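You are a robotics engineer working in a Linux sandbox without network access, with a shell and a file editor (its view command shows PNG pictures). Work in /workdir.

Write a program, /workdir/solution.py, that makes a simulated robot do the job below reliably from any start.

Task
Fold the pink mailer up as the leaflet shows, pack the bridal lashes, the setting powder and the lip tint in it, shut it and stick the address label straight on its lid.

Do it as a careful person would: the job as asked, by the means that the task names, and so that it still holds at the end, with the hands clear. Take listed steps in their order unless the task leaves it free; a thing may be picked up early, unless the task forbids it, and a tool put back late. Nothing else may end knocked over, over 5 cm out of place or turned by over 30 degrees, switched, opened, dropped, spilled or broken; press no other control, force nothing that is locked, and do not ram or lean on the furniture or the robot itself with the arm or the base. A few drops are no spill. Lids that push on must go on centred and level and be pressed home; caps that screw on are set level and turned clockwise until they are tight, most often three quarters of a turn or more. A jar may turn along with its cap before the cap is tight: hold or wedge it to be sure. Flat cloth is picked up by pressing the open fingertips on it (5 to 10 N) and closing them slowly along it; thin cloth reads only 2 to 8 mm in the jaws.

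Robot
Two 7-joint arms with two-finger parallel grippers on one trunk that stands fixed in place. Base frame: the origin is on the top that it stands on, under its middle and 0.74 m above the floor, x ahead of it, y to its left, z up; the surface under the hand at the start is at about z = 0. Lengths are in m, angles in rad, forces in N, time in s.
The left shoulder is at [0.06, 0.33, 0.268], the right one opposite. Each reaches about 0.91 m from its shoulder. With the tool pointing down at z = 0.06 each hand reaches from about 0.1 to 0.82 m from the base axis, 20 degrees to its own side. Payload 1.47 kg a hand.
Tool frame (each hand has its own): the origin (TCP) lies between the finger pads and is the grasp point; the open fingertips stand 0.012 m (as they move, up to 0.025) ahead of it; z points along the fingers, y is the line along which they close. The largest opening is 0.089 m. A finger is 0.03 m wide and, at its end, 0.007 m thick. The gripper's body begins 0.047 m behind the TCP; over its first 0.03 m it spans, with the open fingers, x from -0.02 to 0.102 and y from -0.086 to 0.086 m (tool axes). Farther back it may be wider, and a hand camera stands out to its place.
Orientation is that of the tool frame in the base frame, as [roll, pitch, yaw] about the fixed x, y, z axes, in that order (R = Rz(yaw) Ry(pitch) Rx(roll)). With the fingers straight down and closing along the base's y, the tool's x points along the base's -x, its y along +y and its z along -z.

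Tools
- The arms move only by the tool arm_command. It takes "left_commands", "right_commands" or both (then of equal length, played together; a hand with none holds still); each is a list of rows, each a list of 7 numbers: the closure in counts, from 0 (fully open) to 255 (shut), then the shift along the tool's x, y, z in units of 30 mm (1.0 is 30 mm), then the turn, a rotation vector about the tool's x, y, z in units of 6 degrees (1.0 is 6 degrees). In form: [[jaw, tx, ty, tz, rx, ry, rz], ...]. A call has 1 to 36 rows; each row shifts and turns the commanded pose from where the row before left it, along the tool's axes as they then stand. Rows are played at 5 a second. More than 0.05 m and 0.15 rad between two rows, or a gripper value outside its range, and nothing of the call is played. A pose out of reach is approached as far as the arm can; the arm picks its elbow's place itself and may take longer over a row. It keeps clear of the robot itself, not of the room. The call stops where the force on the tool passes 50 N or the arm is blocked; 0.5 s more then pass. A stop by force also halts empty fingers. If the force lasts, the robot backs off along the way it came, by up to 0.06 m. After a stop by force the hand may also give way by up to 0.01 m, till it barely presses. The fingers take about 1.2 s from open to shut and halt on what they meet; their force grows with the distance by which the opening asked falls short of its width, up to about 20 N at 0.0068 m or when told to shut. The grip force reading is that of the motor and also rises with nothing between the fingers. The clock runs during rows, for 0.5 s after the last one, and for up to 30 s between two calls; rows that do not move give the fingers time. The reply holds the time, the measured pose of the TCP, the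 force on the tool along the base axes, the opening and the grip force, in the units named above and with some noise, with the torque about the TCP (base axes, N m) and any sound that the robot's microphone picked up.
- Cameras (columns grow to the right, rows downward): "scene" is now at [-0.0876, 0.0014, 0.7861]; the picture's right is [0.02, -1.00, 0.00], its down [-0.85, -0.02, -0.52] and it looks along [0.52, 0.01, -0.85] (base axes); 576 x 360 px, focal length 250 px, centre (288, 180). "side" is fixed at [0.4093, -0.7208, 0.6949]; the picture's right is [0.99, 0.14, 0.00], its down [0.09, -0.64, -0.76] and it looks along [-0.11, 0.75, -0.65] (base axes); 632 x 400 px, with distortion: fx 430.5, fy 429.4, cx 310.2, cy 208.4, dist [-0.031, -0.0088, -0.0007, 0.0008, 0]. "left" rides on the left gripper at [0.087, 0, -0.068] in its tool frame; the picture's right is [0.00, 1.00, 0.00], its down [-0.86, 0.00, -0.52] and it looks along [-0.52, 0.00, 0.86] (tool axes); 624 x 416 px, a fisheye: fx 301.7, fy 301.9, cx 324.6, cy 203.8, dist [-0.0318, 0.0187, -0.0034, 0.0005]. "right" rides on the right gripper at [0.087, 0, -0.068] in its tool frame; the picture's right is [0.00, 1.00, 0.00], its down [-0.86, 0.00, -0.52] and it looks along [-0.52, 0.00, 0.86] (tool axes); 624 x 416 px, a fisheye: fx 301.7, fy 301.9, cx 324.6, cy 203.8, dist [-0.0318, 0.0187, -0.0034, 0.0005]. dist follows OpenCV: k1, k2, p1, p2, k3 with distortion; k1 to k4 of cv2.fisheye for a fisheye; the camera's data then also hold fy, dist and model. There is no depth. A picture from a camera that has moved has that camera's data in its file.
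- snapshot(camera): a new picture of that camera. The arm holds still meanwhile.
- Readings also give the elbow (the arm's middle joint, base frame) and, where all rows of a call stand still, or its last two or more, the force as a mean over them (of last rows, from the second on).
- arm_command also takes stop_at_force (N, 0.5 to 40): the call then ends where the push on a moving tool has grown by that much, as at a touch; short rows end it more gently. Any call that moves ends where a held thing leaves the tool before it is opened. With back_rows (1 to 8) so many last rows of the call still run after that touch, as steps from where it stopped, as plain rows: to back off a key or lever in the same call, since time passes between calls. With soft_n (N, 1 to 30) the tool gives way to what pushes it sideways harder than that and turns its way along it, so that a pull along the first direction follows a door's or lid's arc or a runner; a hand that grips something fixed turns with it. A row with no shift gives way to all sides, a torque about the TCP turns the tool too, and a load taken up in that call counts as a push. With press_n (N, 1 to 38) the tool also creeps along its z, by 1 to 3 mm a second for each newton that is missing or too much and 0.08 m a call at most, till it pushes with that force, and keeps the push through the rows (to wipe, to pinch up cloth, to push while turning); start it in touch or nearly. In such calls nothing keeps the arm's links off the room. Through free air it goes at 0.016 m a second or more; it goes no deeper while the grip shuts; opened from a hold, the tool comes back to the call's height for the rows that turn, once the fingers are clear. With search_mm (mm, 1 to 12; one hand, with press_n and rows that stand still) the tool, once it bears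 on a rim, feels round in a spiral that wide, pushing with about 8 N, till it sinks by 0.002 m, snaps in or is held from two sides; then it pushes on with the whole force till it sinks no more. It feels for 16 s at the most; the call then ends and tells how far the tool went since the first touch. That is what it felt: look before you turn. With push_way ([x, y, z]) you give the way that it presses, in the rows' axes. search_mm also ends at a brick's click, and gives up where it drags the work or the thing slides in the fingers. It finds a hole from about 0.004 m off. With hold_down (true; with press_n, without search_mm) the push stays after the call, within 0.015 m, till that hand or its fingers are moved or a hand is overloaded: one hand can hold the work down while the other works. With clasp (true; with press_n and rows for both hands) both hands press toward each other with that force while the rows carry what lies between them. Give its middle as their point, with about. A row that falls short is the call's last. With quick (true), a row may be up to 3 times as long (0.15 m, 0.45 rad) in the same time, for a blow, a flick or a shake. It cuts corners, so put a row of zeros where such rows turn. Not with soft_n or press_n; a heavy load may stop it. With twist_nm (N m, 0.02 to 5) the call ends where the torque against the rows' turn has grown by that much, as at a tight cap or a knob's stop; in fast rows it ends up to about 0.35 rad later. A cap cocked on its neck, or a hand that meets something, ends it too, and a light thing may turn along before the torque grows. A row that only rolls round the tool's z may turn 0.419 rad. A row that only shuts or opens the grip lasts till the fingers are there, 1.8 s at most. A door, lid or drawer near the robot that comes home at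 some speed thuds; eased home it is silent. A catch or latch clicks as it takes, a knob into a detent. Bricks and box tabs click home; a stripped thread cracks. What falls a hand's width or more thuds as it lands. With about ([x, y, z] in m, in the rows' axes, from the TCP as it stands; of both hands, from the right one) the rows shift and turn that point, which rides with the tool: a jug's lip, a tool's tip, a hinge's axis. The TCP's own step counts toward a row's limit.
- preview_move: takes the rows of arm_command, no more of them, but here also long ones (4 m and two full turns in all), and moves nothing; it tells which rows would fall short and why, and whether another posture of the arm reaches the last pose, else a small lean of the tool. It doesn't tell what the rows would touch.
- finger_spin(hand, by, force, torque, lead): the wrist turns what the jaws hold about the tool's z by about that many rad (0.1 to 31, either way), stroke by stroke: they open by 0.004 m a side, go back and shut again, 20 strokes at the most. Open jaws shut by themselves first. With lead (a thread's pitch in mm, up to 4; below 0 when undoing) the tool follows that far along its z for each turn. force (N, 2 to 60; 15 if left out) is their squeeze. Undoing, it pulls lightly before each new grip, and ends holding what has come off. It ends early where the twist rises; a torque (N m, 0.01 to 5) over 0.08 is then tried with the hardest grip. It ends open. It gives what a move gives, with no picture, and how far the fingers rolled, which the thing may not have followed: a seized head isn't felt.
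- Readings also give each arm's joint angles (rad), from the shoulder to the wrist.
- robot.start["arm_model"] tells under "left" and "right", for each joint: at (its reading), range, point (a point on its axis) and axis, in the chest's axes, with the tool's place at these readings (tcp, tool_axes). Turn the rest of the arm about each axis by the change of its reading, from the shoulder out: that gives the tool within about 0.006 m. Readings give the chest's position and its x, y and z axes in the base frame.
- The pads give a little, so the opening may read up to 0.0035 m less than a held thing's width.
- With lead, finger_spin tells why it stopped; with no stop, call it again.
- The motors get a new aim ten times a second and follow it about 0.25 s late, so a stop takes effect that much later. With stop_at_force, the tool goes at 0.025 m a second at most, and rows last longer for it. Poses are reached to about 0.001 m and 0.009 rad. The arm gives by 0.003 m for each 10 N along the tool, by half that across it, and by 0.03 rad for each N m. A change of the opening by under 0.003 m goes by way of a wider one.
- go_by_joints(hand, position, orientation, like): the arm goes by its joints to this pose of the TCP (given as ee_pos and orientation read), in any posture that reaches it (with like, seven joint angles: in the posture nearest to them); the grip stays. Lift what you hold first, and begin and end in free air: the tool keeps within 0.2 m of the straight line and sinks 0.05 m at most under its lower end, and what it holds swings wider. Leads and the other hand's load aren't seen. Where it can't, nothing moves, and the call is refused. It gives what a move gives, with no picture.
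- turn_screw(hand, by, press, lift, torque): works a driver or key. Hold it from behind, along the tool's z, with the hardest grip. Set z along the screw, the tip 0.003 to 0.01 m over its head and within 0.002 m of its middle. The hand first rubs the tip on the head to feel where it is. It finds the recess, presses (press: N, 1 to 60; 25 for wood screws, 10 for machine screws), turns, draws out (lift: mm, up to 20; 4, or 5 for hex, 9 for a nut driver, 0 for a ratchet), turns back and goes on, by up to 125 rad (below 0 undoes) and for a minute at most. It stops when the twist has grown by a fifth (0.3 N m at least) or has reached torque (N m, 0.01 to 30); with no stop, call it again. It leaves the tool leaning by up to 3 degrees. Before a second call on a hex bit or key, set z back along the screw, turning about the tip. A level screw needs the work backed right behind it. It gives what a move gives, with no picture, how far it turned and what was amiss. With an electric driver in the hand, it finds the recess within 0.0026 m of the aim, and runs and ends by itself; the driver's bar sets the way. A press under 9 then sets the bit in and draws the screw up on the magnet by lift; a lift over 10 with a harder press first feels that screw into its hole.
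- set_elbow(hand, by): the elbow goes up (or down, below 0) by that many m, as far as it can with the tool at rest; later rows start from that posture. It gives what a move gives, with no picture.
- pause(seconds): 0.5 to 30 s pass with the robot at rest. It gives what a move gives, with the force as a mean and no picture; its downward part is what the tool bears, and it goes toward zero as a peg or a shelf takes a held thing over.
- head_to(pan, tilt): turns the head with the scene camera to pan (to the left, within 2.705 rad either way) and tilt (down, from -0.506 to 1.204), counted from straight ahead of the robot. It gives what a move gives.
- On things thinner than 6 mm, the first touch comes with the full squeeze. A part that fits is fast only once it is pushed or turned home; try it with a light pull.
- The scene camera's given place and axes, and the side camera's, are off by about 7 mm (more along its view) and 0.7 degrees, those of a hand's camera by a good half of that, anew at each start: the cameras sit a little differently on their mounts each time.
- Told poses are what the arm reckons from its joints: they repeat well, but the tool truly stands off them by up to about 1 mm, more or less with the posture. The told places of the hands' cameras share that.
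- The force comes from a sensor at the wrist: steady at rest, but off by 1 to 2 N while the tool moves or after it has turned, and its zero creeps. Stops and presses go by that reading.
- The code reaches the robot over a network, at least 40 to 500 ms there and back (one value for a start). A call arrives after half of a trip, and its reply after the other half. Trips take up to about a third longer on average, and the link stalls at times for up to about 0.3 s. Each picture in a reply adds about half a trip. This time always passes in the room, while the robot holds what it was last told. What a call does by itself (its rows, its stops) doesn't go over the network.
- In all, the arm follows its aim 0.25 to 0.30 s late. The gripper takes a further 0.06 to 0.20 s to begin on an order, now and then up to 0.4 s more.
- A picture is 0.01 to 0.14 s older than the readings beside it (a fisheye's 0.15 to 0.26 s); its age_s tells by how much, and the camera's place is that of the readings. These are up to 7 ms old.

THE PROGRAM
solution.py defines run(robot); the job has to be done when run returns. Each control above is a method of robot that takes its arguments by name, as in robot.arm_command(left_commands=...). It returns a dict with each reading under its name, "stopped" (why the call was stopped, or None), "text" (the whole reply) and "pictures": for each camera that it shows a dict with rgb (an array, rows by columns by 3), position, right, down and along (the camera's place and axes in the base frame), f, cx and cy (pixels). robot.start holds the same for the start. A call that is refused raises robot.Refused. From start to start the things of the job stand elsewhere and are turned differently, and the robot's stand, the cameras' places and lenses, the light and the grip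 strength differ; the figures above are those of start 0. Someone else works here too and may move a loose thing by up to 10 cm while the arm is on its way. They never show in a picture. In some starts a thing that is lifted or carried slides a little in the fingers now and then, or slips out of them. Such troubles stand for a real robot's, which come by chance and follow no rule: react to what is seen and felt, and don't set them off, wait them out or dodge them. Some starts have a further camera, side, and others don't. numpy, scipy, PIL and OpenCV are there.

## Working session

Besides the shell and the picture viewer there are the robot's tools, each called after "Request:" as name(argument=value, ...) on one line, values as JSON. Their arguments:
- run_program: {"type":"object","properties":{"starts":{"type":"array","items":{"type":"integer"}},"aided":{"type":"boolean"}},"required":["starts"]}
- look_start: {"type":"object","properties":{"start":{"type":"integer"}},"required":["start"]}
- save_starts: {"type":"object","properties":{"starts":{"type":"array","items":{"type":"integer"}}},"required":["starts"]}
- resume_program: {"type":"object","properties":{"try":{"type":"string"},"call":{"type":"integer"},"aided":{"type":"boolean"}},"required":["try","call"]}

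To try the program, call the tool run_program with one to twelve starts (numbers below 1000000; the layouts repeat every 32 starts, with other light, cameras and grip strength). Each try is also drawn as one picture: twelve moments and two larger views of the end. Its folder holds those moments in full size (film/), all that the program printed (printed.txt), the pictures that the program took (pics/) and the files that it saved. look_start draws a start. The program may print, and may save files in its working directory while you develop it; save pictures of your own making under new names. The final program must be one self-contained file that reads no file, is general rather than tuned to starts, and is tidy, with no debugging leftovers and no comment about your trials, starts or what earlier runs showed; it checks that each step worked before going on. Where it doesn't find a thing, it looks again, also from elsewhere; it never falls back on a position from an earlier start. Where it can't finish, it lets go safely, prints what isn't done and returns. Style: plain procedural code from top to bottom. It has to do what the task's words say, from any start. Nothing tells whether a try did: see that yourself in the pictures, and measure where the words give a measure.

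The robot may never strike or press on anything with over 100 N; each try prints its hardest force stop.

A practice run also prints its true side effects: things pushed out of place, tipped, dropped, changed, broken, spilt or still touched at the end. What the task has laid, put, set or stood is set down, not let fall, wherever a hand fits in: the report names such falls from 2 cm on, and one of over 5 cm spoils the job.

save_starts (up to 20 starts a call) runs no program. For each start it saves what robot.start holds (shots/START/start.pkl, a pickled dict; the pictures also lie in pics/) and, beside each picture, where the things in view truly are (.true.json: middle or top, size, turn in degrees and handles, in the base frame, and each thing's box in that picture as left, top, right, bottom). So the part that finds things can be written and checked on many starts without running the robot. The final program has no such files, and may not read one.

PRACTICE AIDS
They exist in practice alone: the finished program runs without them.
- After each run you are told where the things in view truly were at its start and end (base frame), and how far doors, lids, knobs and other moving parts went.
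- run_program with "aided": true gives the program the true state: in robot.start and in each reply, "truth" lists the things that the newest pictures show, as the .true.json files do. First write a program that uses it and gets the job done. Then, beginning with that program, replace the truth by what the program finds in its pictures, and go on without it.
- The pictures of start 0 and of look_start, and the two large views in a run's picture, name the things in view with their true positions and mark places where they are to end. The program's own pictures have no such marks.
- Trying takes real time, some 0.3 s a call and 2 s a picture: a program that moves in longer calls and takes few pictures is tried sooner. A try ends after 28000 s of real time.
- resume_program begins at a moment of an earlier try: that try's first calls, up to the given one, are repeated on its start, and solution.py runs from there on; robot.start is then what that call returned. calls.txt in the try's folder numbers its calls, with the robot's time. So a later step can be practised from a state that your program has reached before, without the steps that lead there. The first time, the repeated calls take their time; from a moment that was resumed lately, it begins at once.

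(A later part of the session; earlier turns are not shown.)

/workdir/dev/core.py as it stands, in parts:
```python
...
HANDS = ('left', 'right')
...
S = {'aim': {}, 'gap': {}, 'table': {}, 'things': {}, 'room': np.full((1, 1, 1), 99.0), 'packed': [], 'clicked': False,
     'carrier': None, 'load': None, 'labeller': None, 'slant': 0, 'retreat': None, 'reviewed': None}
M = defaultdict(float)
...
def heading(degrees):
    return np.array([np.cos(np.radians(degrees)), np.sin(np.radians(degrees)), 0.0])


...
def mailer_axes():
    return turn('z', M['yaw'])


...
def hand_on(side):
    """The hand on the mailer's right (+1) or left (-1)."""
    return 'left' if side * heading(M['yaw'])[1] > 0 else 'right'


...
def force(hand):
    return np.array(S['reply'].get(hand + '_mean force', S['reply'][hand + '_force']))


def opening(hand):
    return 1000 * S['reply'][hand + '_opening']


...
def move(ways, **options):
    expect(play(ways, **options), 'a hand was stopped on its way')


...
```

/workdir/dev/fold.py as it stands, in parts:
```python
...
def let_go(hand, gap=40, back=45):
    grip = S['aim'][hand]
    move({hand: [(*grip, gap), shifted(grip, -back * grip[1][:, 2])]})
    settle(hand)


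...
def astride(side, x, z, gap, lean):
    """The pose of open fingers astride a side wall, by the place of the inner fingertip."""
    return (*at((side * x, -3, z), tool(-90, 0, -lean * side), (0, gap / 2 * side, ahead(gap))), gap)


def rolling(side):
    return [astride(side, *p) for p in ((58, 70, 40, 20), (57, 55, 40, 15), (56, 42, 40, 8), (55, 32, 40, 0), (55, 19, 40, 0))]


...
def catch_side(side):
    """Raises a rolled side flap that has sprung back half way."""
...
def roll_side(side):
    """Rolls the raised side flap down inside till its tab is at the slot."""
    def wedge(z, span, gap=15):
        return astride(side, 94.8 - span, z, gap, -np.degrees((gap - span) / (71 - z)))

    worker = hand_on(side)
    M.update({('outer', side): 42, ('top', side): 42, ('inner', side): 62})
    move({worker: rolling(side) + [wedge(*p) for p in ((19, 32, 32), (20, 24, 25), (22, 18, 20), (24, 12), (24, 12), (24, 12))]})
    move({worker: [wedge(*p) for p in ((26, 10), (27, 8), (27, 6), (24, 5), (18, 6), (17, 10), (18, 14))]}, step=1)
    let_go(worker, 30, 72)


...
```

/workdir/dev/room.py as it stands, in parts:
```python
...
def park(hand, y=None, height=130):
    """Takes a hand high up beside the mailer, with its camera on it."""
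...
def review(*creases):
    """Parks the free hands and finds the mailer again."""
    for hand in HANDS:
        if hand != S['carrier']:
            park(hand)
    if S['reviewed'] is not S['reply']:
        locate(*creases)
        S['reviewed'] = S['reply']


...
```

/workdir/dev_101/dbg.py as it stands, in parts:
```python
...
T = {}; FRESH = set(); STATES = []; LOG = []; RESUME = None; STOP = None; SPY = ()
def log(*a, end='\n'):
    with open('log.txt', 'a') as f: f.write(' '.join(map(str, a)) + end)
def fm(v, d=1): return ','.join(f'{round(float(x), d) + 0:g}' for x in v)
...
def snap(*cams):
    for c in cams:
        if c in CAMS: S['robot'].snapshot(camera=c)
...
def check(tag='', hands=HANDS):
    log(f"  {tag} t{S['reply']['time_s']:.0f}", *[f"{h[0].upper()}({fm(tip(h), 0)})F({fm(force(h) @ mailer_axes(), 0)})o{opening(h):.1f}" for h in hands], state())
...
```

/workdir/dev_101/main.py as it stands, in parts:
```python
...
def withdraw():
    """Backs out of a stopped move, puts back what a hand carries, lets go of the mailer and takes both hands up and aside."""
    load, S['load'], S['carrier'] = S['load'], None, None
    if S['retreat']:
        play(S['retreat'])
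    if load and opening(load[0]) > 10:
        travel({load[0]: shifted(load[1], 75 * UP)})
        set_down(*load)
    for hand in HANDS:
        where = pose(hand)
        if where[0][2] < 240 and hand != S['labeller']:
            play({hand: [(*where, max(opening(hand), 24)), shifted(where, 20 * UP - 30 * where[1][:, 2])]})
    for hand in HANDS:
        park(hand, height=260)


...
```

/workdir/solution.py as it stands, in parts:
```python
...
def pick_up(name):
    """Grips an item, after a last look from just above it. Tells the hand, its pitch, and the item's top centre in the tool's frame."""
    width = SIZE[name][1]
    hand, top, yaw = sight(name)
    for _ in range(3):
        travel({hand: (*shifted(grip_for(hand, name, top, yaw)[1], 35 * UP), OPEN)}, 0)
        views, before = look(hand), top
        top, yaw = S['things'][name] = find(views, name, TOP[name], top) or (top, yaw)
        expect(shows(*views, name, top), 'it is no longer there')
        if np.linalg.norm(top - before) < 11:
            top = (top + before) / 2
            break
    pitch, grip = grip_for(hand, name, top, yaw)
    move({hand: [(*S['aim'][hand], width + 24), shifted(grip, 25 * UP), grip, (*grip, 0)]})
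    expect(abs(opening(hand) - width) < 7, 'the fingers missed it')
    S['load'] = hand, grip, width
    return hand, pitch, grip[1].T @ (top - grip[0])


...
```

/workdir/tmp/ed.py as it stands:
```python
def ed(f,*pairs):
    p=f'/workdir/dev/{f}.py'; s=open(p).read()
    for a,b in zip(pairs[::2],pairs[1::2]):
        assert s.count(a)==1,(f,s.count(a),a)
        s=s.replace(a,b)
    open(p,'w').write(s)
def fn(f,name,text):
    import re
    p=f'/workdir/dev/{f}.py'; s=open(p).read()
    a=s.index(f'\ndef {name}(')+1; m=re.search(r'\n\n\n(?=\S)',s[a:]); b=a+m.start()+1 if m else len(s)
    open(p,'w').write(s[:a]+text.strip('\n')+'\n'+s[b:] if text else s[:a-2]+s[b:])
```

```bash
cd /workdir; cat runs/105_start55/log.txt | cut -c1-220
```

```text
# find the things t391.7
# lock one side t391.7
  loc t393 (210,-75,-119) l=-27/-33 tf=-6/-0 d=1.6,-1.1,-0.3 b0.9 0s
  room fold_ears:1020 210,-75,-119 -171 -> 350,-295,-94 2,51
  loc t416 (355,-297,-93) fw=90/90 bw=82/90 l=-28/-33 d=-0.4,-4.6,-0.7 b1.0 0s
  room right_back_wall:1034 355,-297,-93 -26 -> 185,-77,-138 8,54
  loc t457 (186,-74,-139) fw=90/90 bw=78/90 l=-28/-33 tf=-6/-0 rbe=99/90 d=2.9,-3.5,-0.2 b2.5 0s
  elbow t467 right 57,-53,-49,160,-35,67,-93 -> 34,-40,-27,162,-15,59,-110
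  room raise_side:1065 186,-74,-139 -89 -> 356,-284,-84 11,53
  loc t489 (356,-288,-84) fw=90/90 bw=82/90 l=-26/-33 rbe=99/90 d=-0.1,-4.1,0.2 b1.0 0s
  roll_side:1096 t504 L(0,-54,40)F(1,0,3)o3.1 R(90,-4,25)F(0,0,-2)o14.4 fw=91/90 bw=80/90 l=-26/-33 row=90/42 rwt=70/42 riw=106/62 d=1,-3.2,0.2 tilt=1
   ! t506 stopped in row 5 (right hand): the held thing left the tool roll_side:1097 make_side:1120
  roll_side:1097 t510 L(0,-55,39)F(0,0,2)o3.1 R(88,-3,18)F(1,0,-1)o15.1 fw=90/90 bw=81/90 row=90/42 rwt=68/42 riw=106/62 d=-0.1,-4.1,0.2
  let_go:764 t513 L(0,-55,39)F(1,0,2)o3.1 R(86,-3,90)F(0,0,0)o30.0 fw=90/90 bw=81/90 l=-27/-33 row=51/42 d=-0.1,-4.1,0.2
  press_tab:1103 t514 L(0,-55,40)F(0,0,3)o2.9 R(89,-4,78)F(1,1,3)o6.5 fw=90/90 bw=81/90 l=-27/-33 row=33/42 rwt=51/42 riw=71/62 d=-0.1,-4.1,0.2
   ! t516 stopped in row 1 (right hand): the held thing left the tool press_tab:1104 make_side:1121
  press_tab:1104 t518 L(1,-55,40)F(1,0,2)o2.9 R(89,-4,72)F(0,-4,14)o0.0 fw=90/90 bw=81/90 l=-27/-33 rbe=85/90 row=30/42 rwt=48/42 riw=77/62 d=0,-3.1,0.2
  let_up:321 t519 L(1,-55,40)F(1,0,2)o2.9 R(88,-7,91)F(0,0,0)o0.0 fw=90/90 bw=81/90 l=-27/-33 rbe=86/90 row=38/42 d=-0.1,-4.1,0.2
  FAIL the side wall did not click home make_side:1122 <module>:74
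  at fail t519 L(1,-55,40)F(1,0,2)o2.9 R(88,-7,91)F(0,0,0)o0.0 fw=90/90 bw=81/90 l=-27/-33 rbe=86/90 row=38/42 d=-0.1,-4.1,0.2
   ! t525 left hand out of reach, approached as far as the arm can: row 4 (row 4: the arm would meet the other arm; short by 0.003 m and 0.0 rad) travel:284 park:582
  FAIL an arm could not get to its place travel:286 park:582
  at fail t525 L(-11,-54,234)F(0,0,2)o24.0 R(88,-8,141)F(0,0,0)o24.0 fw=82/90 bw=81/90 l=-27/-33 tf=6/-0 rbe=86/90 d=0,-3.1,0.2
  loc t534 (359,-287,-83)  d=-0.1,-6.1,-0.7 b0.8 0s
  room right_back_wall:1034 359,-287,-83 -57 -> 189,-67,-133 11,54
  loc t555 (192,-69,-133) fw=89/90 bw=80/90 l=-27/-33 rbe=86/90 d=0,-2.5,-0.1 b1.7 0s
  elbow t565 right 63,-44,-51,155,-32,63,-99 -> 32,-30,-22,157,-8,55,-119
  room catch_side:1083 192,-69,-133 -132 -> 352,-289,-83 12,54
  travel:284 t578 L(1,-54,40)F(0,0,2)o2.9 R(291,378,235)F(0,0,0)o88.8 fw=89/90 bw=89/90 l=-23/-33 d=0,-2.5,-0.1
  slide:733 t584 L(94,232,40)F(0,0,2)o2.9 R(291,378,235)F(0,0,0)o88.8 fw=90/90 bw=86/90 l=-24/-33 d=55,264.4,48.9
  loc t588 (353,-287,-83) fw=90/90 bw=86/90 l=-24/-33 d=1.6,-5.1,-0.6 tilt=1 b0.6 0s
  travel:284 t593 L(2,-56,40)F(0,0,2)o2.9 R(158,-3,80)F(0,0,0)o79.9 fw=90/90 bw=86/90 l=-24/-33 d=1.6,-5.1,-0.6 tilt=1
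  catch_side:1086 t596 L(3,-56,40)F(0,0,3)o2.9 R(73,-3,67)F(1,0,0)o49.9 fw=90/90 bw=86/90 l=-24/-33 row=89/42 d=1.6,-5.1,0.4 tilt=1
  roll_side:1096 t600 L(3,-56,41)F(-2,0,4)o2.9 R(91,-3,24)F(2,0,-2)o13.9 fw=91/90 bw=85/90 l=-25/-33 row=90/42 rwt=68/42 riw=109/62 d=1.6,-5.1,0.4 tilt=1
   ! t605 stopped in row 20 (right hand): the held thing left the tool roll_side:1097 make_side:1120
  roll_side:1097 t606 L(2,-57,39)F(-2,0,2)o2.9 R(88,-3,20)F(2,1,0)o16.1 fw=90/90 bw=84/90 l=-25/-33 row=90/42 rwt=67/42 riw=106/62 d=1.5,-6.1,-0.6
  let_go:764 t608 L(3,-56,39)F(0,0,2)o2.9 R(86,-3,91)F(0,0,0)o30.0 fw=90/90 bw=84/90 l=-25/-33 row=52/42 d=1.6,-5.1,-0.6
  press_tab:1103 t610 L(3,-56,39)F(0,1,2)o2.9 R(89,-5,77)F(0,0,0)o0.0 fw=90/90 bw=84/90 l=-25/-33 row=36/42 rwt=46/42 riw=75/62 d=2.6,-5.2,-0.6
   ! t611 stopped in row 1 (right hand): the held thing left the tool press_tab:1104 make_side:1121
  press_tab:1104 t614 L(3,-56,39)F(2,1,1)o3.1 R(89,-5,73)F(-1,-5,14)o0.0 fw=90/90 bw=84/90 l=-25/-33 row=35/42 rwt=47/42 riw=77/62 d=1.6,-5.1,-0.6
   ! t615 stopped in row 1 (right hand): the held thing left the tool let_up:321 press_tab:1105
  let_up:321 t615 L(3,-57,39)F(0,1,2)o2.9 R(87,-8,92)F(0,0,0)o0.0 fw=90/90 bw=84/90 l=-25/-33 d=2.5,-6.2,-0.6
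  FAIL the side wall did not click home make_side:1122 <module>:74
  at fail t615 L(3,-57,39)F(0,1,2)o2.9 R(87,-8,92)F(0,0,0)o0.0 fw=90/90 bw=84/90 l=-25/-33 d=2.5,-6.2,-0.6
   ! t622 left hand out of reach, approached as far as the arm can: row 4 (row 4: the arm would meet the other arm; short by 0.009 m and 0.0 rad) travel:284 park:582
  FAIL an arm could not get to its place travel:286 park:582
  at fail t622 L(-7,-57,226)F(1,1,2)o24.0 R(87,-8,142)F(0,0,0)o24.0 fw=82/90 bw=83/90 l=-25/-33 tf=6/-0 d=2.5,-6.2,-0.6
  loc t631 (352,-289,-83)  d=0.4,-5.3,-0.7 b0.6 0s
  room right_back_wall:1034 352,-289,-83 -57 -> 192,-69,-133 10,54
  loc t652 (195,-70,-133) fw=90/90 bw=81/90 l=-26/-33 d=1.2,-3,-0.1 b1.6 0s
  elbow t662 right 63,-43,-52,155,-32,63,-100 -> 29,-29,-20,156,-7,55,-121
  room catch_side:1083 195,-70,-133 -135 -> 345,-290,-83 12,53
  travel:284 t675 L(1,-54,38)F(0,1,4)o2.9 R(293,375,235)F(0,0,0)o88.8 fw=90/90 bw=89/90 l=-23/-33 d=1.2,-3,-0.1
  slide:733 t681 L(101,225,38)F(-1,1,2)o2.9 R(293,375,235)F(0,0,0)o88.8 fw=90/90 bw=87/90 l=-24/-33 row=46/42 d=62.4,258.6,49.9
  loc t684 (345,-288,-84) fw=90/90 bw=87/90 l=-24/-33 row=46/42 d=4.1,-3.4,0.7 b0.6 0s
  travel:284 t690 L(3,-55,38)F(0,0,2)o2.9 R(158,-2,80)F(0,0,0)o79.9 fw=90/90 bw=87/90 l=-24/-33 row=46/42 d=4.1,-3.4,0.7
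  catch_side:1086 t693 L(3,-55,39)F(-1,0,2)o2.9 R(73,-3,67)F(1,0,-1)o50.4 fw=90/90 bw=86/90 l=-24/-33 row=90/42 d=4.1,-3.4,0.7
  roll_side:1096 t697 L(4,-56,40)F(-5,-1,5)o2.9 R(92,-3,23)F(6,1,-1)o15.6 fw=90/90 bw=86/90 l=-25/-33 row=90/42 rwt=67/42 riw=107/62 d=3.9,-4.4,0.7
   ! t702 stopped in row 21 (right hand): the held thing left the tool roll_side:1097 make_side:1120
  roll_side:1097 t703 L(2,-55,38)F(-3,1,3)o2.9 R(89,-2,19)F(4,0,-1)o15.1 fw=90/90 bw=85/90 l=-25/-33 row=90/42 rwt=67/42 riw=107/62 d=1.1,-3.1,0.7
  let_go:764 t706 L(3,-55,38)F(0,1,3)o2.9 R(86,-3,91)F(1,0,0)o30.0 fw=90/90 bw=84/90 l=-25/-33 row=52/42 riw=66/62 d=3,-4.3,0.7
  press_tab:1103 t707 L(3,-55,38)F(1,0,2)o2.9 R(89,-5,78)F(0,0,0)o0.0 fw=90/90 bw=84/90 l=-25/-33 row=36/42 rwt=46/42 riw=75/62 d=3,-4.3,0.7
  press_tab:1104 t710 L(3,-55,38)F(1,1,2)o2.9 R(89,-4,73)F(0,-5,13)o0.0 fw=90/90 bw=84/90 l=-25/-33 row=35/42 rwt=46/42 riw=78/62 d=3.1,-3.3,0.7
   ! t712 stopped in row 1 (right hand): the held thing left the tool let_up:321 press_tab:1105
  let_up:321 t712 L(3,-55,38)F(0,0,2)o2.9 R(88,-7,86)F(0,0,0)o0.0 fw=90/90 bw=84/90 l=-25/-33 row=36/42 riw=69/62 d=3,-4.3,0.7
  FAIL the side wall did not click home make_side:1122 <module>:74
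  at fail t712 L(3,-55,38)F(0,0,2)o2.9 R(88,-7,86)F(0,0,0)o0.0 fw=90/90 bw=84/90 l=-25/-33 row=36/42 riw=69/62 d=3,-4.3,0.7
   ! t718 left hand out of reach, approached as far as the arm can: row 4 (row 4: the arm would meet the other arm; short by 0.014 m and 0.0 rad) travel:284 park:582
  FAIL an arm could not get to its place travel:286 park:582
  at fail t718 L(-7,-56,222)F(0,0,2)o24.0 R(89,-7,135)F(0,0,0)o24.0 fw=82/90 bw=84/90 l=-25/-33 tf=6/-0 d=3,-4.3,0.7
# clear the hands t718.5
```

```bash
cd /workdir; ls -d runs/*start23 | tail -2; grep -A22 "^# lock one" runs/099_start23/log.txt | cut -c1-200; python3 dev/mk.py "from=101_start55:lock one side" "stop=lock the other" slow=roll_side; sed -i 's/    for _ in range(3):\n        try:/X/' solution.py; python3 - <<'E'
s=open('/workdir/solution.py').read().replace("    for _ in range(3):\n        try:","    for _ in range(1):\n        try:"); open('/workdir/solution.py','w').write(s)
E
```

```text
runs/095_start23
runs/096_start23
resume 101_start55 call 166 ('lock one side', 391.7) ['165 390.4 s go_by_joints', '166 391.7 s pause', '167 391.9 s snapshot', '168 392.3 s snapshot', '169 392.7 s snapshot']grep: runs/099_start23/log.txt: No such file or directory
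```

Request:
resume_program(try="101_start55", call=166, aided=true)

```text
start 55: the program ran to its end; ended at 553 s after 110 calls; force stops 0; side effects: gift front is still touched; picture: runs/106_start55/film.png
truly, at the start (base frame, m): pink mailer middle [0.122, -0.159, 0.002], turned -108.0 degrees; bridal lashes middle [0.025, 0.19, 0.013], turned -90.0 degrees; pink mailer inside top [0.126, -0.16, 0.003], turned -108.0 degrees; setting powder middle [0.181, 0.19, 0.013], turned -90.0 degrees; lip tint middle [0.103, 0.19, 0.014], turned -90.0 degrees; address label middle [0.056, -0.494, 0.076], turned -82.0 degrees; leaflet middle [0.528, -0.113, 0.133], turned -81.0 degrees; pink mailer left lid wing middle [0.316, -0.109, 0.002], turned to 0.0 degrees (shut 90.0, open 0.0); shorts middle [0.608, -0.531, 0.028], its own corners (two of the hem, then the upper outer ends) [[0.533, -0.539, 0.001], [0.623, -0.438, 0.002], [0.573, -0.481, 0.023], [0.707, -0.492, 0.001]], the middle of its top edge [0.669, -0.477, 0.017], 20% lying open; pink mailer left back ear middle [0.237, -0.078, 0.002], turned to 0.0 degrees (shut 90.0, open 0.0); pink mailer tuck flap middle [0.361, -0.236, 0.002], turned to -0.0 degrees (shut 90.0, open 0.0); pink mailer lid middle [0.284, -0.211, 0.002], turned to -0.0 degrees (shut 90.0, open 0.0); folded shorts middle [0.34, -0.748, 0.024], turned 0.0 degrees; pink mailer right lid wing middle [0.25, -0.313, 0.002], turned to 0.0 degrees (shut 90.0, open 0.0); label feeder middle [0.117, -0.486, 0.038], turned -82.0 degrees; pink mailer back wall middle [0.204, -0.185, 0.002], turned to -0.0 degrees (shut 90.0, open 0.0)
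truly, at the end (base frame, m): pink mailer middle [0.35, -0.291, 0.002], turned -84.0 degrees; bridal lashes middle [0.025, 0.19, 0.013], turned -90.0 degrees; pink mailer inside top [0.354, -0.29, 0.003], turned -84.0 degrees; setting powder middle [0.181, 0.19, 0.013], turned -90.0 degrees; lip tint middle [0.103, 0.19, 0.014], turned -90.0 degrees; address label middle [0.056, -0.494, 0.076], turned -82.0 degrees; pink mailer front wall middle [0.299, -0.296, 0.036], turned to 89.6 degrees (shut 90.0, open 0.0); pink mailer left front ear middle [0.287, -0.184, 0.035], turned to -0.5 degrees (shut 90.0, open 0.0); pink mailer back wall middle [0.406, -0.285, 0.036], turned to 83.2 degrees (shut 90.0, open 0.0); pink mailer right inner wall middle [0.359, -0.377, 0.037], turned to 90.6 degrees (shut 90.0, open 0.0); pink mailer right wall top middle [0.36, -0.38, 0.071], turned to 88.8 degrees (shut 90.0, open 0.0); pink mailer right outer wall middle [0.36, -0.384, 0.036], turned to 89.6 degrees (shut 90.0, open 0.0); pink mailer right back ear middle [0.392, -0.377, 0.037], turned to 89.5 degrees (shut 90.0, open 0.0); pink mailer left outer wall middle [0.337, -0.163, 0.002], turned to 0.6 degrees (shut 90.0, open 0.0); pink mailer lid middle [0.437, -0.282, 0.112], turned to -25.5 degrees (shut 90.0, open 0.0); pink mailer left back ear middle [0.404, -0.174, 0.033], turned to -25.6 degrees (shut 90.0, open 0.0)
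truly, parts that move: pink mailer left lid wing turns from 90 (shut) to 0 (open) degrees: 0 at the start, 0 to 0 on the way, -0 at the end; pink mailer left back ear turns from 90 (shut) to 0 (open) degrees: 0 at the start, -26.4 to 0 on the way, -25.6 at the end; pink mailer tuck flap turns from 90 (shut) to 0 (open) degrees: -0 at the start, -5.9 to 5.8 on the way, 5.8 at the end; pink mailer lid turns from 90 (shut) to 0 (open) degrees: -0 at the start, -27.6 to -0 on the way, -25.5 at the end; pink mailer right lid wing turns from 90 (shut) to 0 (open) degrees: 0 at the start, 0 to 1.2 on the way, 1.1 at the end; pink mailer back wall turns from 90 (shut) to 0 (open) degrees: -0 at the start, -0 to 92.7 on the way, 83.2 at the end; pink mailer right back ear turns from 90 (shut) to 0 (open) degrees: -26.4 at the start, -26.4 to 165.8 on the way, 89.5 at the end; pink mailer left front ear turns from 90 (shut) to 0 (open) degrees: -0.8 at the start, -0.8 to -0.4 on the way, -0.5 at the end
```

```bash
cd /workdir; cat runs/106_start55/log.txt | cut -c1-220
```

```text
# find the things t391.7
# lock one side t391.7
  loc t393 (210,-75,-119) l=-27/-33 tf=-6/-0 d=1.5,-1.4,-0.3 b0.9 0s
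  room fold_ears:1020 210,-75,-119 -171 -> 350,-295,-94 2,51
  loc t416 (353,-297,-94) fw=89/90 bw=85/90 l=-28/-33 d=0.2,-3,-0.2 tilt=1 b1.6 0s
  room right_back_wall:1034 353,-297,-94 -24 -> 183,-77,-139 9,54
  loc t457 (186,-76,-139) fw=89/90 bw=78/90 l=-28/-33 tf=-6/-0 rbe=96/90 d=3.1,-3.4,-0.4 b2.4 0s
  elbow t467 right 56,-52,-49,160,-35,67,-94 -> 28,-39,-21,162,-11,58,-115
  room raise_side:1065 186,-76,-139 -91 -> 356,-286,-84 12,53
  loc t489 (355,-289,-84) fw=89/90 bw=85/90 l=-24/-33 rbe=96/90 d=0.1,-3.1,0.3 tilt=1 b0.8 0s
  roll_side:1096 t502 R(77,-3,62)F(1,0,2)o40.3 fw=89/90 bw=83/90 l=-25/-33 rbe=96/90 row=90/42 rwt=85/42 riw=10/62 d=1.1,-3.2,0.3 tilt=1
  roll_side:1096 t503 R(77,-1,50)F(0,0,4)o40.8 fw=89/90 bw=83/90 l=-25/-33 rbe=96/90 row=90/42 rwt=89/42 riw=29/62 d=1.1,-3.2,1.3 tilt=1
  roll_side:1096 t505 R(76,-2,39)F(0,0,2)o40.3 fw=89/90 bw=83/90 l=-25/-33 rbe=95/90 row=90/42 rwt=89/42 riw=44/62 d=1.1,-3.2,0.3 tilt=1
  roll_side:1096 t507 R(75,-2,32)F(1,0,2)o40.8 fw=89/90 bw=83/90 l=-25/-33 rbe=94/90 row=90/42 rwt=90/42 riw=51/62 d=1.1,-3.2,0.3 tilt=1
  roll_side:1096 t509 R(76,-3,18)F(1,0,2)o40.8 fw=89/90 bw=83/90 l=-26/-33 rbe=94/90 row=90/42 rwt=90/42 d=1.1,-3.2,0.3 tilt=1
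  roll_side:1096 t511 R(80,-2,19)F(2,0,0)o31.9 fw=89/90 bw=84/90 l=-26/-33 row=90/42 rwt=90/42 riw=67/62 d=0.1,-3.1,0.3 tilt=1
  roll_side:1096 t513 R(84,-3,20)F(1,0,1)o28.1 fw=88/90 bw=83/90 l=-26/-33 row=90/42 rwt=85/42 riw=78/62 d=1.1,-3.2,0.3 tilt=1
  roll_side:1096 t516 R(87,-3,22)F(-1,0,-1)o21.1 fw=89/90 bw=83/90 l=-26/-33 row=90/42 rwt=79/42 riw=89/62 d=2.1,-3.3,0.3 tilt=1
  roll_side:1096 t518 R(91,-3,23)F(-1,-1,-2)o16.3 fw=89/90 bw=83/90 l=-26/-33 row=90/42 rwt=70/42 riw=103/62 d=2.1,-3.3,0.3 tilt=1
  roll_side:1096 t520 R(91,-3,23)F(-1,-1,-2)o16.3 fw=89/90 bw=83/90 l=-26/-33 row=90/42 rwt=70/42 riw=104/62 d=2.1,-3.3,0.3 tilt=1
  roll_side:1096 t522 R(91,-3,23)F(-1,-1,-2)o16.3 fw=89/90 bw=83/90 l=-26/-33 row=90/42 rwt=70/42 riw=104/62 d=2.1,-3.3,0.3 tilt=1
   ! t524 stopped in row 3 (right hand): the held thing left the tool roll_side:1097 make_side:1120
  roll_side:1097 t524 R(93,-1,27)F(0,0,0)o17.3 fw=90/90 bw=83/90 l=-26/-33 row=90/42 rwt=70/42 riw=109/62 d=0.9,-5.2,0.3
  roll_side:1097 t527 R(94,-2,29)F(-1,1,-1)o16.1 fw=90/90 bw=83/90 l=-26/-33 row=90/42 rwt=69/42 riw=109/62 d=1.9,-5.3,0.3 tilt=1
  roll_side:1097 t528 R(95,-2,28)F(-2,1,0)o16.8 fw=90/90 bw=83/90 l=-26/-33 row=90/42 rwt=71/42 riw=109/62 d=1.9,-5.3,0.3 tilt=1
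  roll_side:1097 t531 R(96,-3,26)F(-3,-1,4)o16.8 fw=90/90 bw=83/90 l=-26/-33 row=90/42 rwt=75/42 riw=106/62 d=1.9,-5.3,0.3
   ! t534 stopped in row 7 (right hand): the held thing left the tool roll_side:1097 make_side:1120
  roll_side:1097 t534 R(96,-3,21)F(0,1,0)o15.6 fw=90/90 bw=83/90 l=-26/-33 row=90/42 rwt=80/42 riw=100/62 d=1.9,-5.3,0.3
  roll_side:1097 t536 R(92,-2,19)F(1,0,0)o15.1 fw=90/90 bw=83/90 l=-26/-33 row=90/42 rwt=79/42 riw=100/62 d=0.9,-5.2,0.3
  roll_side:1097 t538 R(88,-3,19)F(2,0,0)o15.1 fw=90/90 bw=83/90 l=-26/-33 row=90/42 rwt=79/42 riw=100/62 d=0.9,-5.2,0.3
   ! t545 heard: click press_tab:1104 make_side:1121
  loc t550 (354,-289,-85) fw=90/90 bw=83/86 l=-26/-32 d=1.3,-4.1,0.6 b0.6 0s
  stop t550 L(1,-55,39)F(1,0,2)o2.9 R(249,-23,235)F(0,0,0)o88.8 fw=90/90 bw=83/86 l=-26/-32 d=1.3,-4.1,0.6
```

```bash
cd /workdir; cat > tmp/x.py <<'E'
def tab(tag, side):
    w = 'right' if side > 0 else 'left'; snap('scene', hand_on(-side))
    o, t, i = (T[f'{w} {n}']['now'] for n in ('outer wall', 'wall top', 'inner wall'))
    p = np.array([93.3, 1.5, 0]) + 68.9 * heading(o) + 7 * heading(o + t) + 70.2 * heading(o + t + i); h = hand_on(side)
    log('   tab', tag, fm([o, t, i, t + i]), 'xz', fm(p[:2]), 'F', fm(force(h) @ mailer_axes()), f'o{opening(h):.1f}', f"{w} inner wall" in FRESH)
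def roll_side(side):
    def wedge(z, span, gap=15):
        return astride(side, 94.8 - span, z, gap, -np.degrees((gap - span) / (71 - z)))
    worker = hand_on(side)
    M.update({('outer', side): 42, ('top', side): 42, ('inner', side): 62})
    for n in range(3):
        move({worker: rolling(side) + [wedge(*p) for p in ((19, 32, 32), (20, 24, 25), (22, 18, 20), (24, 12), (24, 12), (24, 12))]}); tab('0', side)
        for part in (((26, 10), (27, 8), (27, 6)), ((24, 5), (18, 6)), ((17, 10), (18, 14))):
            move({worker: [wedge(*p) for p in part]}, step=1); tab(part[-1], side)
        check('rolled')
        good = T[('right' if side > 0 else 'left') + ' wall top']['now'] > 73
        let_go(worker, 30, 72)
        if good: break
        catch_side(side)
E
python3 dev/mk.py "from=101_start55:lock one side" "stop=pack" extra=tmp/x.py
```

```text
resume 101_start55 call 166 ('lock one side', 391.7) ['165 390.4 s go_by_joints', '166 391.7 s pause', '167 391.9 s snapshot', '168 392.3 s snapshot', '169 392.7 s snapshot']
```

Request:
resume_program(try="101_start55", call=166, aided=true)

```text
start 55: the program ran to its end; ended at 627 s after 124 calls; force stops 0; side effects: gift front is still touched; picture: runs/107_start55/film.png
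truly, at the start (base frame, m): pink mailer middle [0.122, -0.159, 0.002], turned -108.0 degrees; bridal lashes middle [0.025, 0.19, 0.013], turned -90.0 degrees; pink mailer inside top [0.126, -0.16, 0.003], turned -108.0 degrees; setting powder middle [0.181, 0.19, 0.013], turned -90.0 degrees; lip tint middle [0.103, 0.19, 0.014], turned -90.0 degrees; address label middle [0.056, -0.494, 0.076], turned -82.0 degrees; leaflet middle [0.528, -0.113, 0.133], turned -81.0 degrees; pink mailer left lid wing middle [0.316, -0.109, 0.002], turned to 0.0 degrees (shut 90.0, open 0.0); shorts middle [0.608, -0.531, 0.028], its own corners (two of the hem, then the upper outer ends) [[0.533, -0.539, 0.001], [0.623, -0.438, 0.002], [0.573, -0.481, 0.023], [0.707, -0.492, 0.001]], the middle of its top edge [0.669, -0.477, 0.017], 20% lying open; pink mailer left back ear middle [0.237, -0.078, 0.002], turned to 0.0 degrees (shut 90.0, open 0.0); pink mailer tuck flap middle [0.361, -0.236, 0.002], turned to -0.0 degrees (shut 90.0, open 0.0); pink mailer lid middle [0.284, -0.211, 0.002], turned to -0.0 degrees (shut 90.0, open 0.0); folded shorts middle [0.34, -0.748, 0.024], turned 0.0 degrees; pink mailer right lid wing middle [0.25, -0.313, 0.002], turned to 0.0 degrees (shut 90.0, open 0.0); label feeder middle [0.117, -0.486, 0.038], turned -82.0 degrees; pink mailer back wall middle [0.204, -0.185, 0.002], turned to -0.0 degrees (shut 90.0, open 0.0)
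truly, at the end (base frame, m): pink mailer middle [0.335, -0.27, 0.003], turned -84.0 degrees; bridal lashes middle [0.025, 0.19, 0.013], turned -90.0 degrees; pink mailer inside top [0.339, -0.269, 0.004], turned -84.0 degrees; setting powder middle [0.181, 0.19, 0.013], turned -90.0 degrees; lip tint middle [0.103, 0.19, 0.014], turned -90.0 degrees; address label middle [0.056, -0.494, 0.076], turned -82.0 degrees; pink mailer front wall middle [0.284, -0.275, 0.037], turned to 89.6 degrees (shut 90.0, open 0.0); pink mailer right front ear middle [0.316, -0.363, 0.035], turned to 89.4 degrees (shut 90.0, open 0.0); pink mailer right inner wall middle [0.344, -0.356, 0.037], turned to 89.6 degrees (shut 90.0, open 0.0); pink mailer right wall top middle [0.345, -0.36, 0.071], turned to 89.8 degrees (shut 90.0, open 0.0); pink mailer right outer wall middle [0.345, -0.363, 0.036], turned to 89.6 degrees (shut 90.0, open 0.0); pink mailer left inner wall middle [0.326, -0.184, 0.039], turned to 89.5 degrees (shut 90.0, open 0.0); pink mailer back wall middle [0.39, -0.264, 0.037], turned to 83.6 degrees (shut 90.0, open 0.0); pink mailer left wall top middle [0.325, -0.18, 0.072], turned to 89.9 degrees (shut 90.0, open 0.0); pink mailer left outer wall middle [0.325, -0.177, 0.038], turned to 89.6 degrees (shut 90.0, open 0.0); pink mailer right back ear middle [0.377, -0.356, 0.037], turned to 89.7 degrees (shut 90.0, open 0.0)
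truly, parts that move: pink mailer left lid wing turns from 90 (shut) to 0 (open) degrees: 0 at the start, 0 to 0 on the way, -0 at the end; pink mailer left back ear turns from 90 (shut) to 0 (open) degrees: 0 at the start, -26.4 to 165.6 on the way, 89.6 at the end; pink mailer tuck flap turns from 90 (shut) to 0 (open) degrees: -0 at the start, -5.9 to 5.9 on the way, 5.9 at the end; pink mailer lid turns from 90 (shut) to 0 (open) degrees: -0 at the start, -27.7 to -0 on the way, -25.3 at the end; pink mailer right lid wing turns from 90 (shut) to 0 (open) degrees: 0 at the start, 0 to 1.2 on the way, 1.1 at the end; pink mailer back wall turns from 90 (shut) to 0 (open) degrees: -0 at the start, -0 to 92.7 on the way, 83.6 at the end; pink mailer right back ear turns from 90 (shut) to 0 (open) degrees: -26.4 at the start, -26.4 to 167.1 on the way, 89.7 at the end; pink mailer left front ear turns from 90 (shut) to 0 (open) degrees: -0.8 at the start, -1.4 to 161.7 on the way, 89.4 at the end
```

```bash
cd /workdir; cat runs/107_start55/log.txt | cut -c1-220
```

```text
# find the things t391.7
# lock one side t391.7
  loc t393 (210,-75,-119) l=-27/-33 tf=-6/-0 d=1.5,-1.4,-0.3 b0.9 0s
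  room fold_ears:1020 210,-75,-119 -171 -> 350,-295,-94 2,51
  loc t415 (353,-297,-94) fw=89/90 bw=85/90 l=-28/-33 d=0.1,-3.1,-0.3 tilt=1 b2.7 0s
  room right_back_wall:1034 353,-297,-94 -24 -> 183,-77,-139 9,54
  loc t454 (187,-76,-138) fw=89/90 bw=76/90 l=-28/-33 tf=-6/-0 rbe=97/90 d=3.4,-3.1,-0.7 b2.4 0s
  elbow t464 right 56,-52,-49,160,-35,67,-94 -> 27,-38,-21,162,-10,57,-116
  room raise_side:1065 187,-76,-138 -93 -> 347,-276,-83 11,50
  loc t485 (346,-279,-84) fw=89/90 bw=86/90 l=-24/-33 rbe=97/90 d=1.1,-3.9,0.2 tilt=1 b0.7 0s
   tab 0 90.2,70.8,102.8,173.6 xz 78.9,2.9 F -1.5,0.1,-1.1 o16.3 True
   tab (27, 6) 90.1,69.9,110.2,180.1 xz 86.8,2.6 F -1.1,-0.5,-2 o16.1 True
   tab (18, 6) 89.8,75.8,104.4,180.2 xz 86.8,1.9 F -2.6,-0.6,3.5 o15.1 True
   ! t509 stopped in row 3 (right hand): the held thing left the tool roll_side:1597 make_side:1120
   tab (18, 14) 90.1,76.2,103,179.2 xz 85.5,1.9 F 1.3,-0.4,0.6 o14.4 True
  rolled t510 L(0,-55,40)F(-1,0,2)o2.9 R(89,-3,19)F(1,0,1)o14.4 fw=90/90 bw=84/90 l=-25/-33 row=90/42 rwt=76/42 riw=103/62 d=1.1,-3.9,0.2
   ! t516 heard: click press_tab:1104 make_side:1121
  loc t522 (345,-278,-84) fw=90/90 bw=84/86 l=-25/-32 d=1.7,-3.6,0.3 b0.6 0s
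# lock the other side t522.0
  loc t529 (344,-279,-84)  d=0.8,-2.1,-0.2 b0.3 0s
  room fold_ears:1020 344,-279,-84 -25 -> 324,-269,-79 -3,5
  loc t542 (327,-270,-79) fw=90/90 bw=84/86 l=-25/-32 d=-0.7,-1.4,0.1 b0.4 0s
  room raise_side:1065 327,-270,-79 3 -> 337,-270,-84 13,2
  loc t574 (337,-271,-84) fw=90/90 bw=83/86 l=-25/-32 lfe=94/90 lbe=96/90 d=0,-1.6,-0.0 b0.3 0s
   tab 0 89.9,71.4,102.1,173.5 xz 78.7,2.9 F 1.1,-0.4,-1.1 o16.3 True
   ! t597 stopped in row 6 (left hand): the held thing left the tool roll_side:1597 make_side:1120
   tab (27, 6) 89.9,69.3,109.1,178.4 xz 84.8,2.7 F 0.3,0.5,0.5 o15.1 True
   tab (18, 6) 89.8,76.8,103.4,180.2 xz 86.7,1.8 F 1.6,0.5,1.9 o15.1 True
   tab (18, 14) 89.9,76.4,102.8,179.2 xz 85.5,1.9 F -1.6,-0.2,1.2 o15.1 True
  rolled t603 L(-88,-3,18)F(-2,0,1)o15.1 R(-2,-53,41)F(2,0,0)o3.1 fw=90/90 low=90/42 lwt=76/42 liw=103/62 d=-1,-1.5,-0.0 tilt=1
   ! t610 heard: click press_tab:1104 make_side:1121
  loc t625 (337,-270,-84) fw=90/90 bw=84/86 d=0.1,-1.7,0.1 tilt=1 b0.4 1s
  stop t625 L(-247,25,235)F(0,1,2)o88.8 R(-1,-53,41)F(0,0,0)o2.9 fw=90/90 bw=84/86 d=0.1,-1.7,0.1 tilt=1
```

```bash
cd /workdir; cat > tmp/e.py <<'E'
exec(open('tmp/ed.py').read())
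ed('fold',"""(18, 6), (17, 10), (18, 14))]}, step=1)
""","""(18, 6), (17, 10), (18, 13))]}, step=1)
    move({worker: [wedge(*p) for p in ((25, 13), (27, 6), (27, 3), (19, 2), (17, 7), (16, 10), (17, 14))]}, step=1)
""",'''"""Rolls the raised side flap down inside till its tab is at the slot."""''','''"""Rolls the raised side flap down inside and strokes its tab into the slot, first lightly, then firmly."""''')
ed('main',"load, S['load'], S['carrier'] = S['load'], None, None","load, carrier, S['load'], S['carrier'] = S['load'], S['carrier'], None, None",
"""    for hand in HANDS:
        park(hand, height=260)""","""    for hand in sorted(HANDS, key=lambda hand: hand == carrier):
        park(hand, height=260)""")
s=open('tmp/x.py').read()
s=s.replace("for part in (((26, 10), (27, 8), (27, 6)), ((24, 5), (18, 6)), ((17, 10), (18, 14))):","for part in (((26, 10), (27, 8), (27, 6), (24, 5), (18, 6), (17, 10), (18, 13))[:7 if side < 0 else 1], ((25, 13), (27, 6), (27, 3)), ((19, 2),), ((17, 7), (16, 10), (17, 14))):")
open('tmp/x.py','w').write(s)
E
python3 tmp/e.py; python3 dev/mk.py "from=101_start55:lock one side" "stop=pack" extra=tmp/x.py
```

```text
resume 101_start55 call 166 ('lock one side', 391.7) ['165 390.4 s go_by_joints', '166 391.7 s pause', '167 391.9 s snapshot', '168 392.3 s snapshot', '169 392.7 s snapshot']
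```

Request:
resume_program(try="101_start55", call=166, aided=true)

```text
start 55: the program ran to its end; ended at 646 s after 132 calls; force stops 0; side effects: gift front is still touched; picture: runs/108_start55/film.png
truly, at the start (base frame, m): pink mailer middle [0.122, -0.159, 0.002], turned -108.0 degrees; bridal lashes middle [0.025, 0.19, 0.013], turned -90.0 degrees; pink mailer inside top [0.126, -0.16, 0.003], turned -108.0 degrees; setting powder middle [0.181, 0.19, 0.013], turned -90.0 degrees; lip tint middle [0.103, 0.19, 0.014], turned -90.0 degrees; address label middle [0.056, -0.494, 0.076], turned -82.0 degrees; leaflet middle [0.528, -0.113, 0.133], turned -81.0 degrees; pink mailer left lid wing middle [0.316, -0.109, 0.002], turned to 0.0 degrees (shut 90.0, open 0.0); shorts middle [0.608, -0.531, 0.028], its own corners (two of the hem, then the upper outer ends) [[0.533, -0.539, 0.001], [0.623, -0.438, 0.002], [0.573, -0.481, 0.023], [0.707, -0.492, 0.001]], the middle of its top edge [0.669, -0.477, 0.017], 20% lying open; pink mailer left back ear middle [0.237, -0.078, 0.002], turned to 0.0 degrees (shut 90.0, open 0.0); pink mailer tuck flap middle [0.361, -0.236, 0.002], turned to -0.0 degrees (shut 90.0, open 0.0); pink mailer lid middle [0.284, -0.211, 0.002], turned to -0.0 degrees (shut 90.0, open 0.0); folded shorts middle [0.34, -0.748, 0.024], turned 0.0 degrees; pink mailer right lid wing middle [0.25, -0.313, 0.002], turned to 0.0 degrees (shut 90.0, open 0.0); label feeder middle [0.117, -0.486, 0.038], turned -82.0 degrees; pink mailer back wall middle [0.204, -0.185, 0.002], turned to -0.0 degrees (shut 90.0, open 0.0)
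truly, at the end (base frame, m): pink mailer middle [0.332, -0.272, 0.002], turned -84.0 degrees; bridal lashes middle [0.025, 0.19, 0.013], turned -90.0 degrees; pink mailer inside top [0.336, -0.272, 0.003], turned -84.0 degrees; setting powder middle [0.181, 0.19, 0.013], turned -90.0 degrees; lip tint middle [0.103, 0.19, 0.014], turned -90.0 degrees; address label middle [0.056, -0.494, 0.076], turned -82.0 degrees; pink mailer front wall middle [0.281, -0.277, 0.036], turned to 90.0 degrees (shut 90.0, open 0.0); pink mailer right front ear middle [0.313, -0.365, 0.035], turned to 89.5 degrees (shut 90.0, open 0.0); pink mailer right inner wall middle [0.341, -0.358, 0.037], turned to 93.5 degrees (shut 90.0, open 0.0); pink mailer right wall top middle [0.341, -0.362, 0.071], turned to 85.8 degrees (shut 90.0, open 0.0); pink mailer right outer wall middle [0.342, -0.365, 0.036], turned to 89.6 degrees (shut 90.0, open 0.0); pink mailer left inner wall middle [0.324, -0.186, 0.038], turned to 94.8 degrees (shut 90.0, open 0.0); pink mailer left wall top middle [0.324, -0.183, 0.071], turned to 84.5 degrees (shut 90.0, open 0.0); pink mailer back wall middle [0.388, -0.267, 0.036], turned to 82.9 degrees (shut 90.0, open 0.0); pink mailer left outer wall middle [0.323, -0.179, 0.036], turned to 89.6 degrees (shut 90.0, open 0.0); pink mailer right back ear middle [0.374, -0.359, 0.037], turned to 89.8 degrees (shut 90.0, open 0.0)
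truly, parts that move: pink mailer left lid wing turns from 90 (shut) to 0 (open) degrees: 0 at the start, 0 to 0 on the way, -0 at the end; pink mailer left back ear turns from 90 (shut) to 0 (open) degrees: 0 at the start, -26.4 to 163.6 on the way, 89.5 at the end; pink mailer tuck flap turns from 90 (shut) to 0 (open) degrees: -0 at the start, -5.9 to 5.8 on the way, 5.8 at the end; pink mailer lid turns from 90 (shut) to 0 (open) degrees: -0 at the start, -27.5 to -0 on the way, -26.1 at the end; pink mailer right lid wing turns from 90 (shut) to 0 (open) degrees: 0 at the start, 0 to 1.2 on the way, 1.1 at the end; pink mailer back wall turns from 90 (shut) to 0 (open) degrees: -0 at the start, -0 to 92.7 on the way, 82.9 at the end; pink mailer right back ear turns from 90 (shut) to 0 (open) degrees: -26.4 at the start, -26.4 to 169.2 on the way, 89.8 at the end; pink mailer left front ear turns from 90 (shut) to 0 (open) degrees: -0.8 at the start, -1.4 to 163 on the way, 89.5 at the end
```

```bash
cd /workdir; grep -v "room\|elbow" runs/108_start55/log.txt | cut -c1-220
```

```text
# find the things t391.7
# lock one side t391.7
  loc t393 (210,-75,-119) l=-27/-33 tf=-6/-0 d=1.5,-1.4,-0.3 b0.9 0s
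  loc t416 (353,-298,-94) fw=89/90 bw=86/90 l=-27/-33 d=0.4,-3.6,-0.2 tilt=1 b0.9 0s
  loc t456 (187,-77,-138) fw=89/90 bw=77/90 l=-28/-33 tf=-6/-0 rbe=99/90 d=3.6,-3.5,-0.7 b2.5 0s
  loc t487 (355,-282,-85) fw=88/90 bw=84/90 l=-25/-33 rbe=98/90 d=-0.3,-3.6,0.7 tilt=1 b0.9 0s
   tab 0 89.6,70.6,104.4,175 xz 80.6,2.9 F -1.1,0,-0.7 o15.6 True
   ! t505 stopped in row 3 (right hand): the held thing left the tool roll_side:1598 make_side:1121
   tab (26, 10) 89.8,69.4,108.4,177.8 xz 84.1,2.7 F -0.5,-0.1,-1.3 o14.9 True
   tab (27, 3) 90.3,71.9,108.2,180.1 xz 86.8,2.3 F -4.8,-0.8,1.2 o18.5 True
   tab (19, 2) 90.3,79.4,100.9,180.3 xz 86.8,1.5 F -8.4,-4.4,11.6 o18.7 True
   ! t514 heard: click | stopped in row 7 (right hand): the held thing left the tool roll_side:1598 make_side:1121
   tab (17, 14) 89.7,78.4,100.9,179.3 xz 85.6,1.7 F 0.6,0,0.4 o13.9 True
  rolled t515 L(0,-56,41)F(0,0,2)o3.1 R(89,-3,19)F(1,0,0)o13.9 fw=89/90 bw=83/90 l=-26/-33 row=90/42 rwt=78/42 riw=101/62 d=0.6,-4.7,0.7 tilt=1
  loc t527 (354,-281,-84) fw=90/90 bw=83/86 l=-26/-35 rwt=86/90 d=2,-3.8,0.4 tilt=1 b0.6 1s
# lock the other side t527.1
  loc t534 (352,-281,-84) rwt=86/90 d=1.5,-2.7,0.4 b0.7 0s
  loc t548 (324,-273,-80) fw=90/90 bw=83/86 l=-26/-35 rwt=86/90 d=-0.4,-2,-0.1 b0.6 0s
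  loc t581 (334,-273,-85) fw=90/90 bw=83/86 l=-26/-35 lfe=95/90 lbe=95/90 rwt=86/90 d=0.1,-2.2,0.8 b0.4 0s
   tab 0 89.8,70.9,103.3,174.2 xz 79.6,2.9 F 0.7,0.7,-1.1 o12.7 True
   ! t608 stopped in row 20 (left hand): the held thing left the tool roll_side:1598 make_side:1121
   tab (18, 13) 90,76.7,102.6,179.3 xz 85.6,1.8 F -1.1,0.9,1.3 o14.9 True
   tab (27, 3) 90.3,76.2,104,180.2 xz 86.7,1.8 F 2.9,0.3,1 o18.7 True
   ! t618 heard: click roll_side:1598 make_side:1121
   tab (19, 2) 90.4,79.5,100.8,180.3 xz 86.8,1.4 F 1.3,-2.3,9.3 o19.2 True
   ! t620 stopped in row 7 (left hand): the held thing left the tool roll_side:1598 make_side:1121
   tab (17, 14) 89.7,78.8,100.5,179.3 xz 85.6,1.6 F -0.1,0,1.4 o14.9 True
  rolled t622 L(-89,-3,18)F(0,0,1)o14.9 R(-1,-53,40)F(1,0,0)o2.9 fw=90/90 low=90/42 lwt=79/42 liw=100/62 rwt=86/90 d=0.2,-1.2,-0.2
  loc t643 (334,-272,-84) fw=90/90 bw=83/86 lwt=84/90 liw=95/90 rwt=86/90 d=-0.6,-1.8,0.5 b0.4 1s
  stop t643 L(-248,25,235)F(0,1,2)o88.8 R(-1,-53,40)F(0,0,0)o2.9 fw=90/90 bw=83/86 lwt=84/90 liw=95/90 rwt=86/90 d=-0.6,-1.8,0.5
```

```bash
cd /workdir
python3 dev/mk.py; rm -rf dev_109; cp -r dev dev_109; cat tmp/l.sh
```

```text
#!/bin/bash
# l.sh RUN [n]: troubles of each start of a run
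for d in /workdir/runs/$1_start*; do echo "=== ${d##*/}"; awk '/^#/{h=$0;next} /!.*click|left the tool|travel:282/{next} /!|FAIL|at fail|REFUSED|Error/{if(h)print h;h="";print}' $d/log.txt | sed 's/, approached as far as the arm can: row [0-9]*//; s/ (the readings are from after the stop)//; s/<module>:74//; s/the force on the tool passed its limit at/force/' | cut -c1-200 | head -${2:-8}; grep "^label\|^The mailer" $d/printed.txt; done
```

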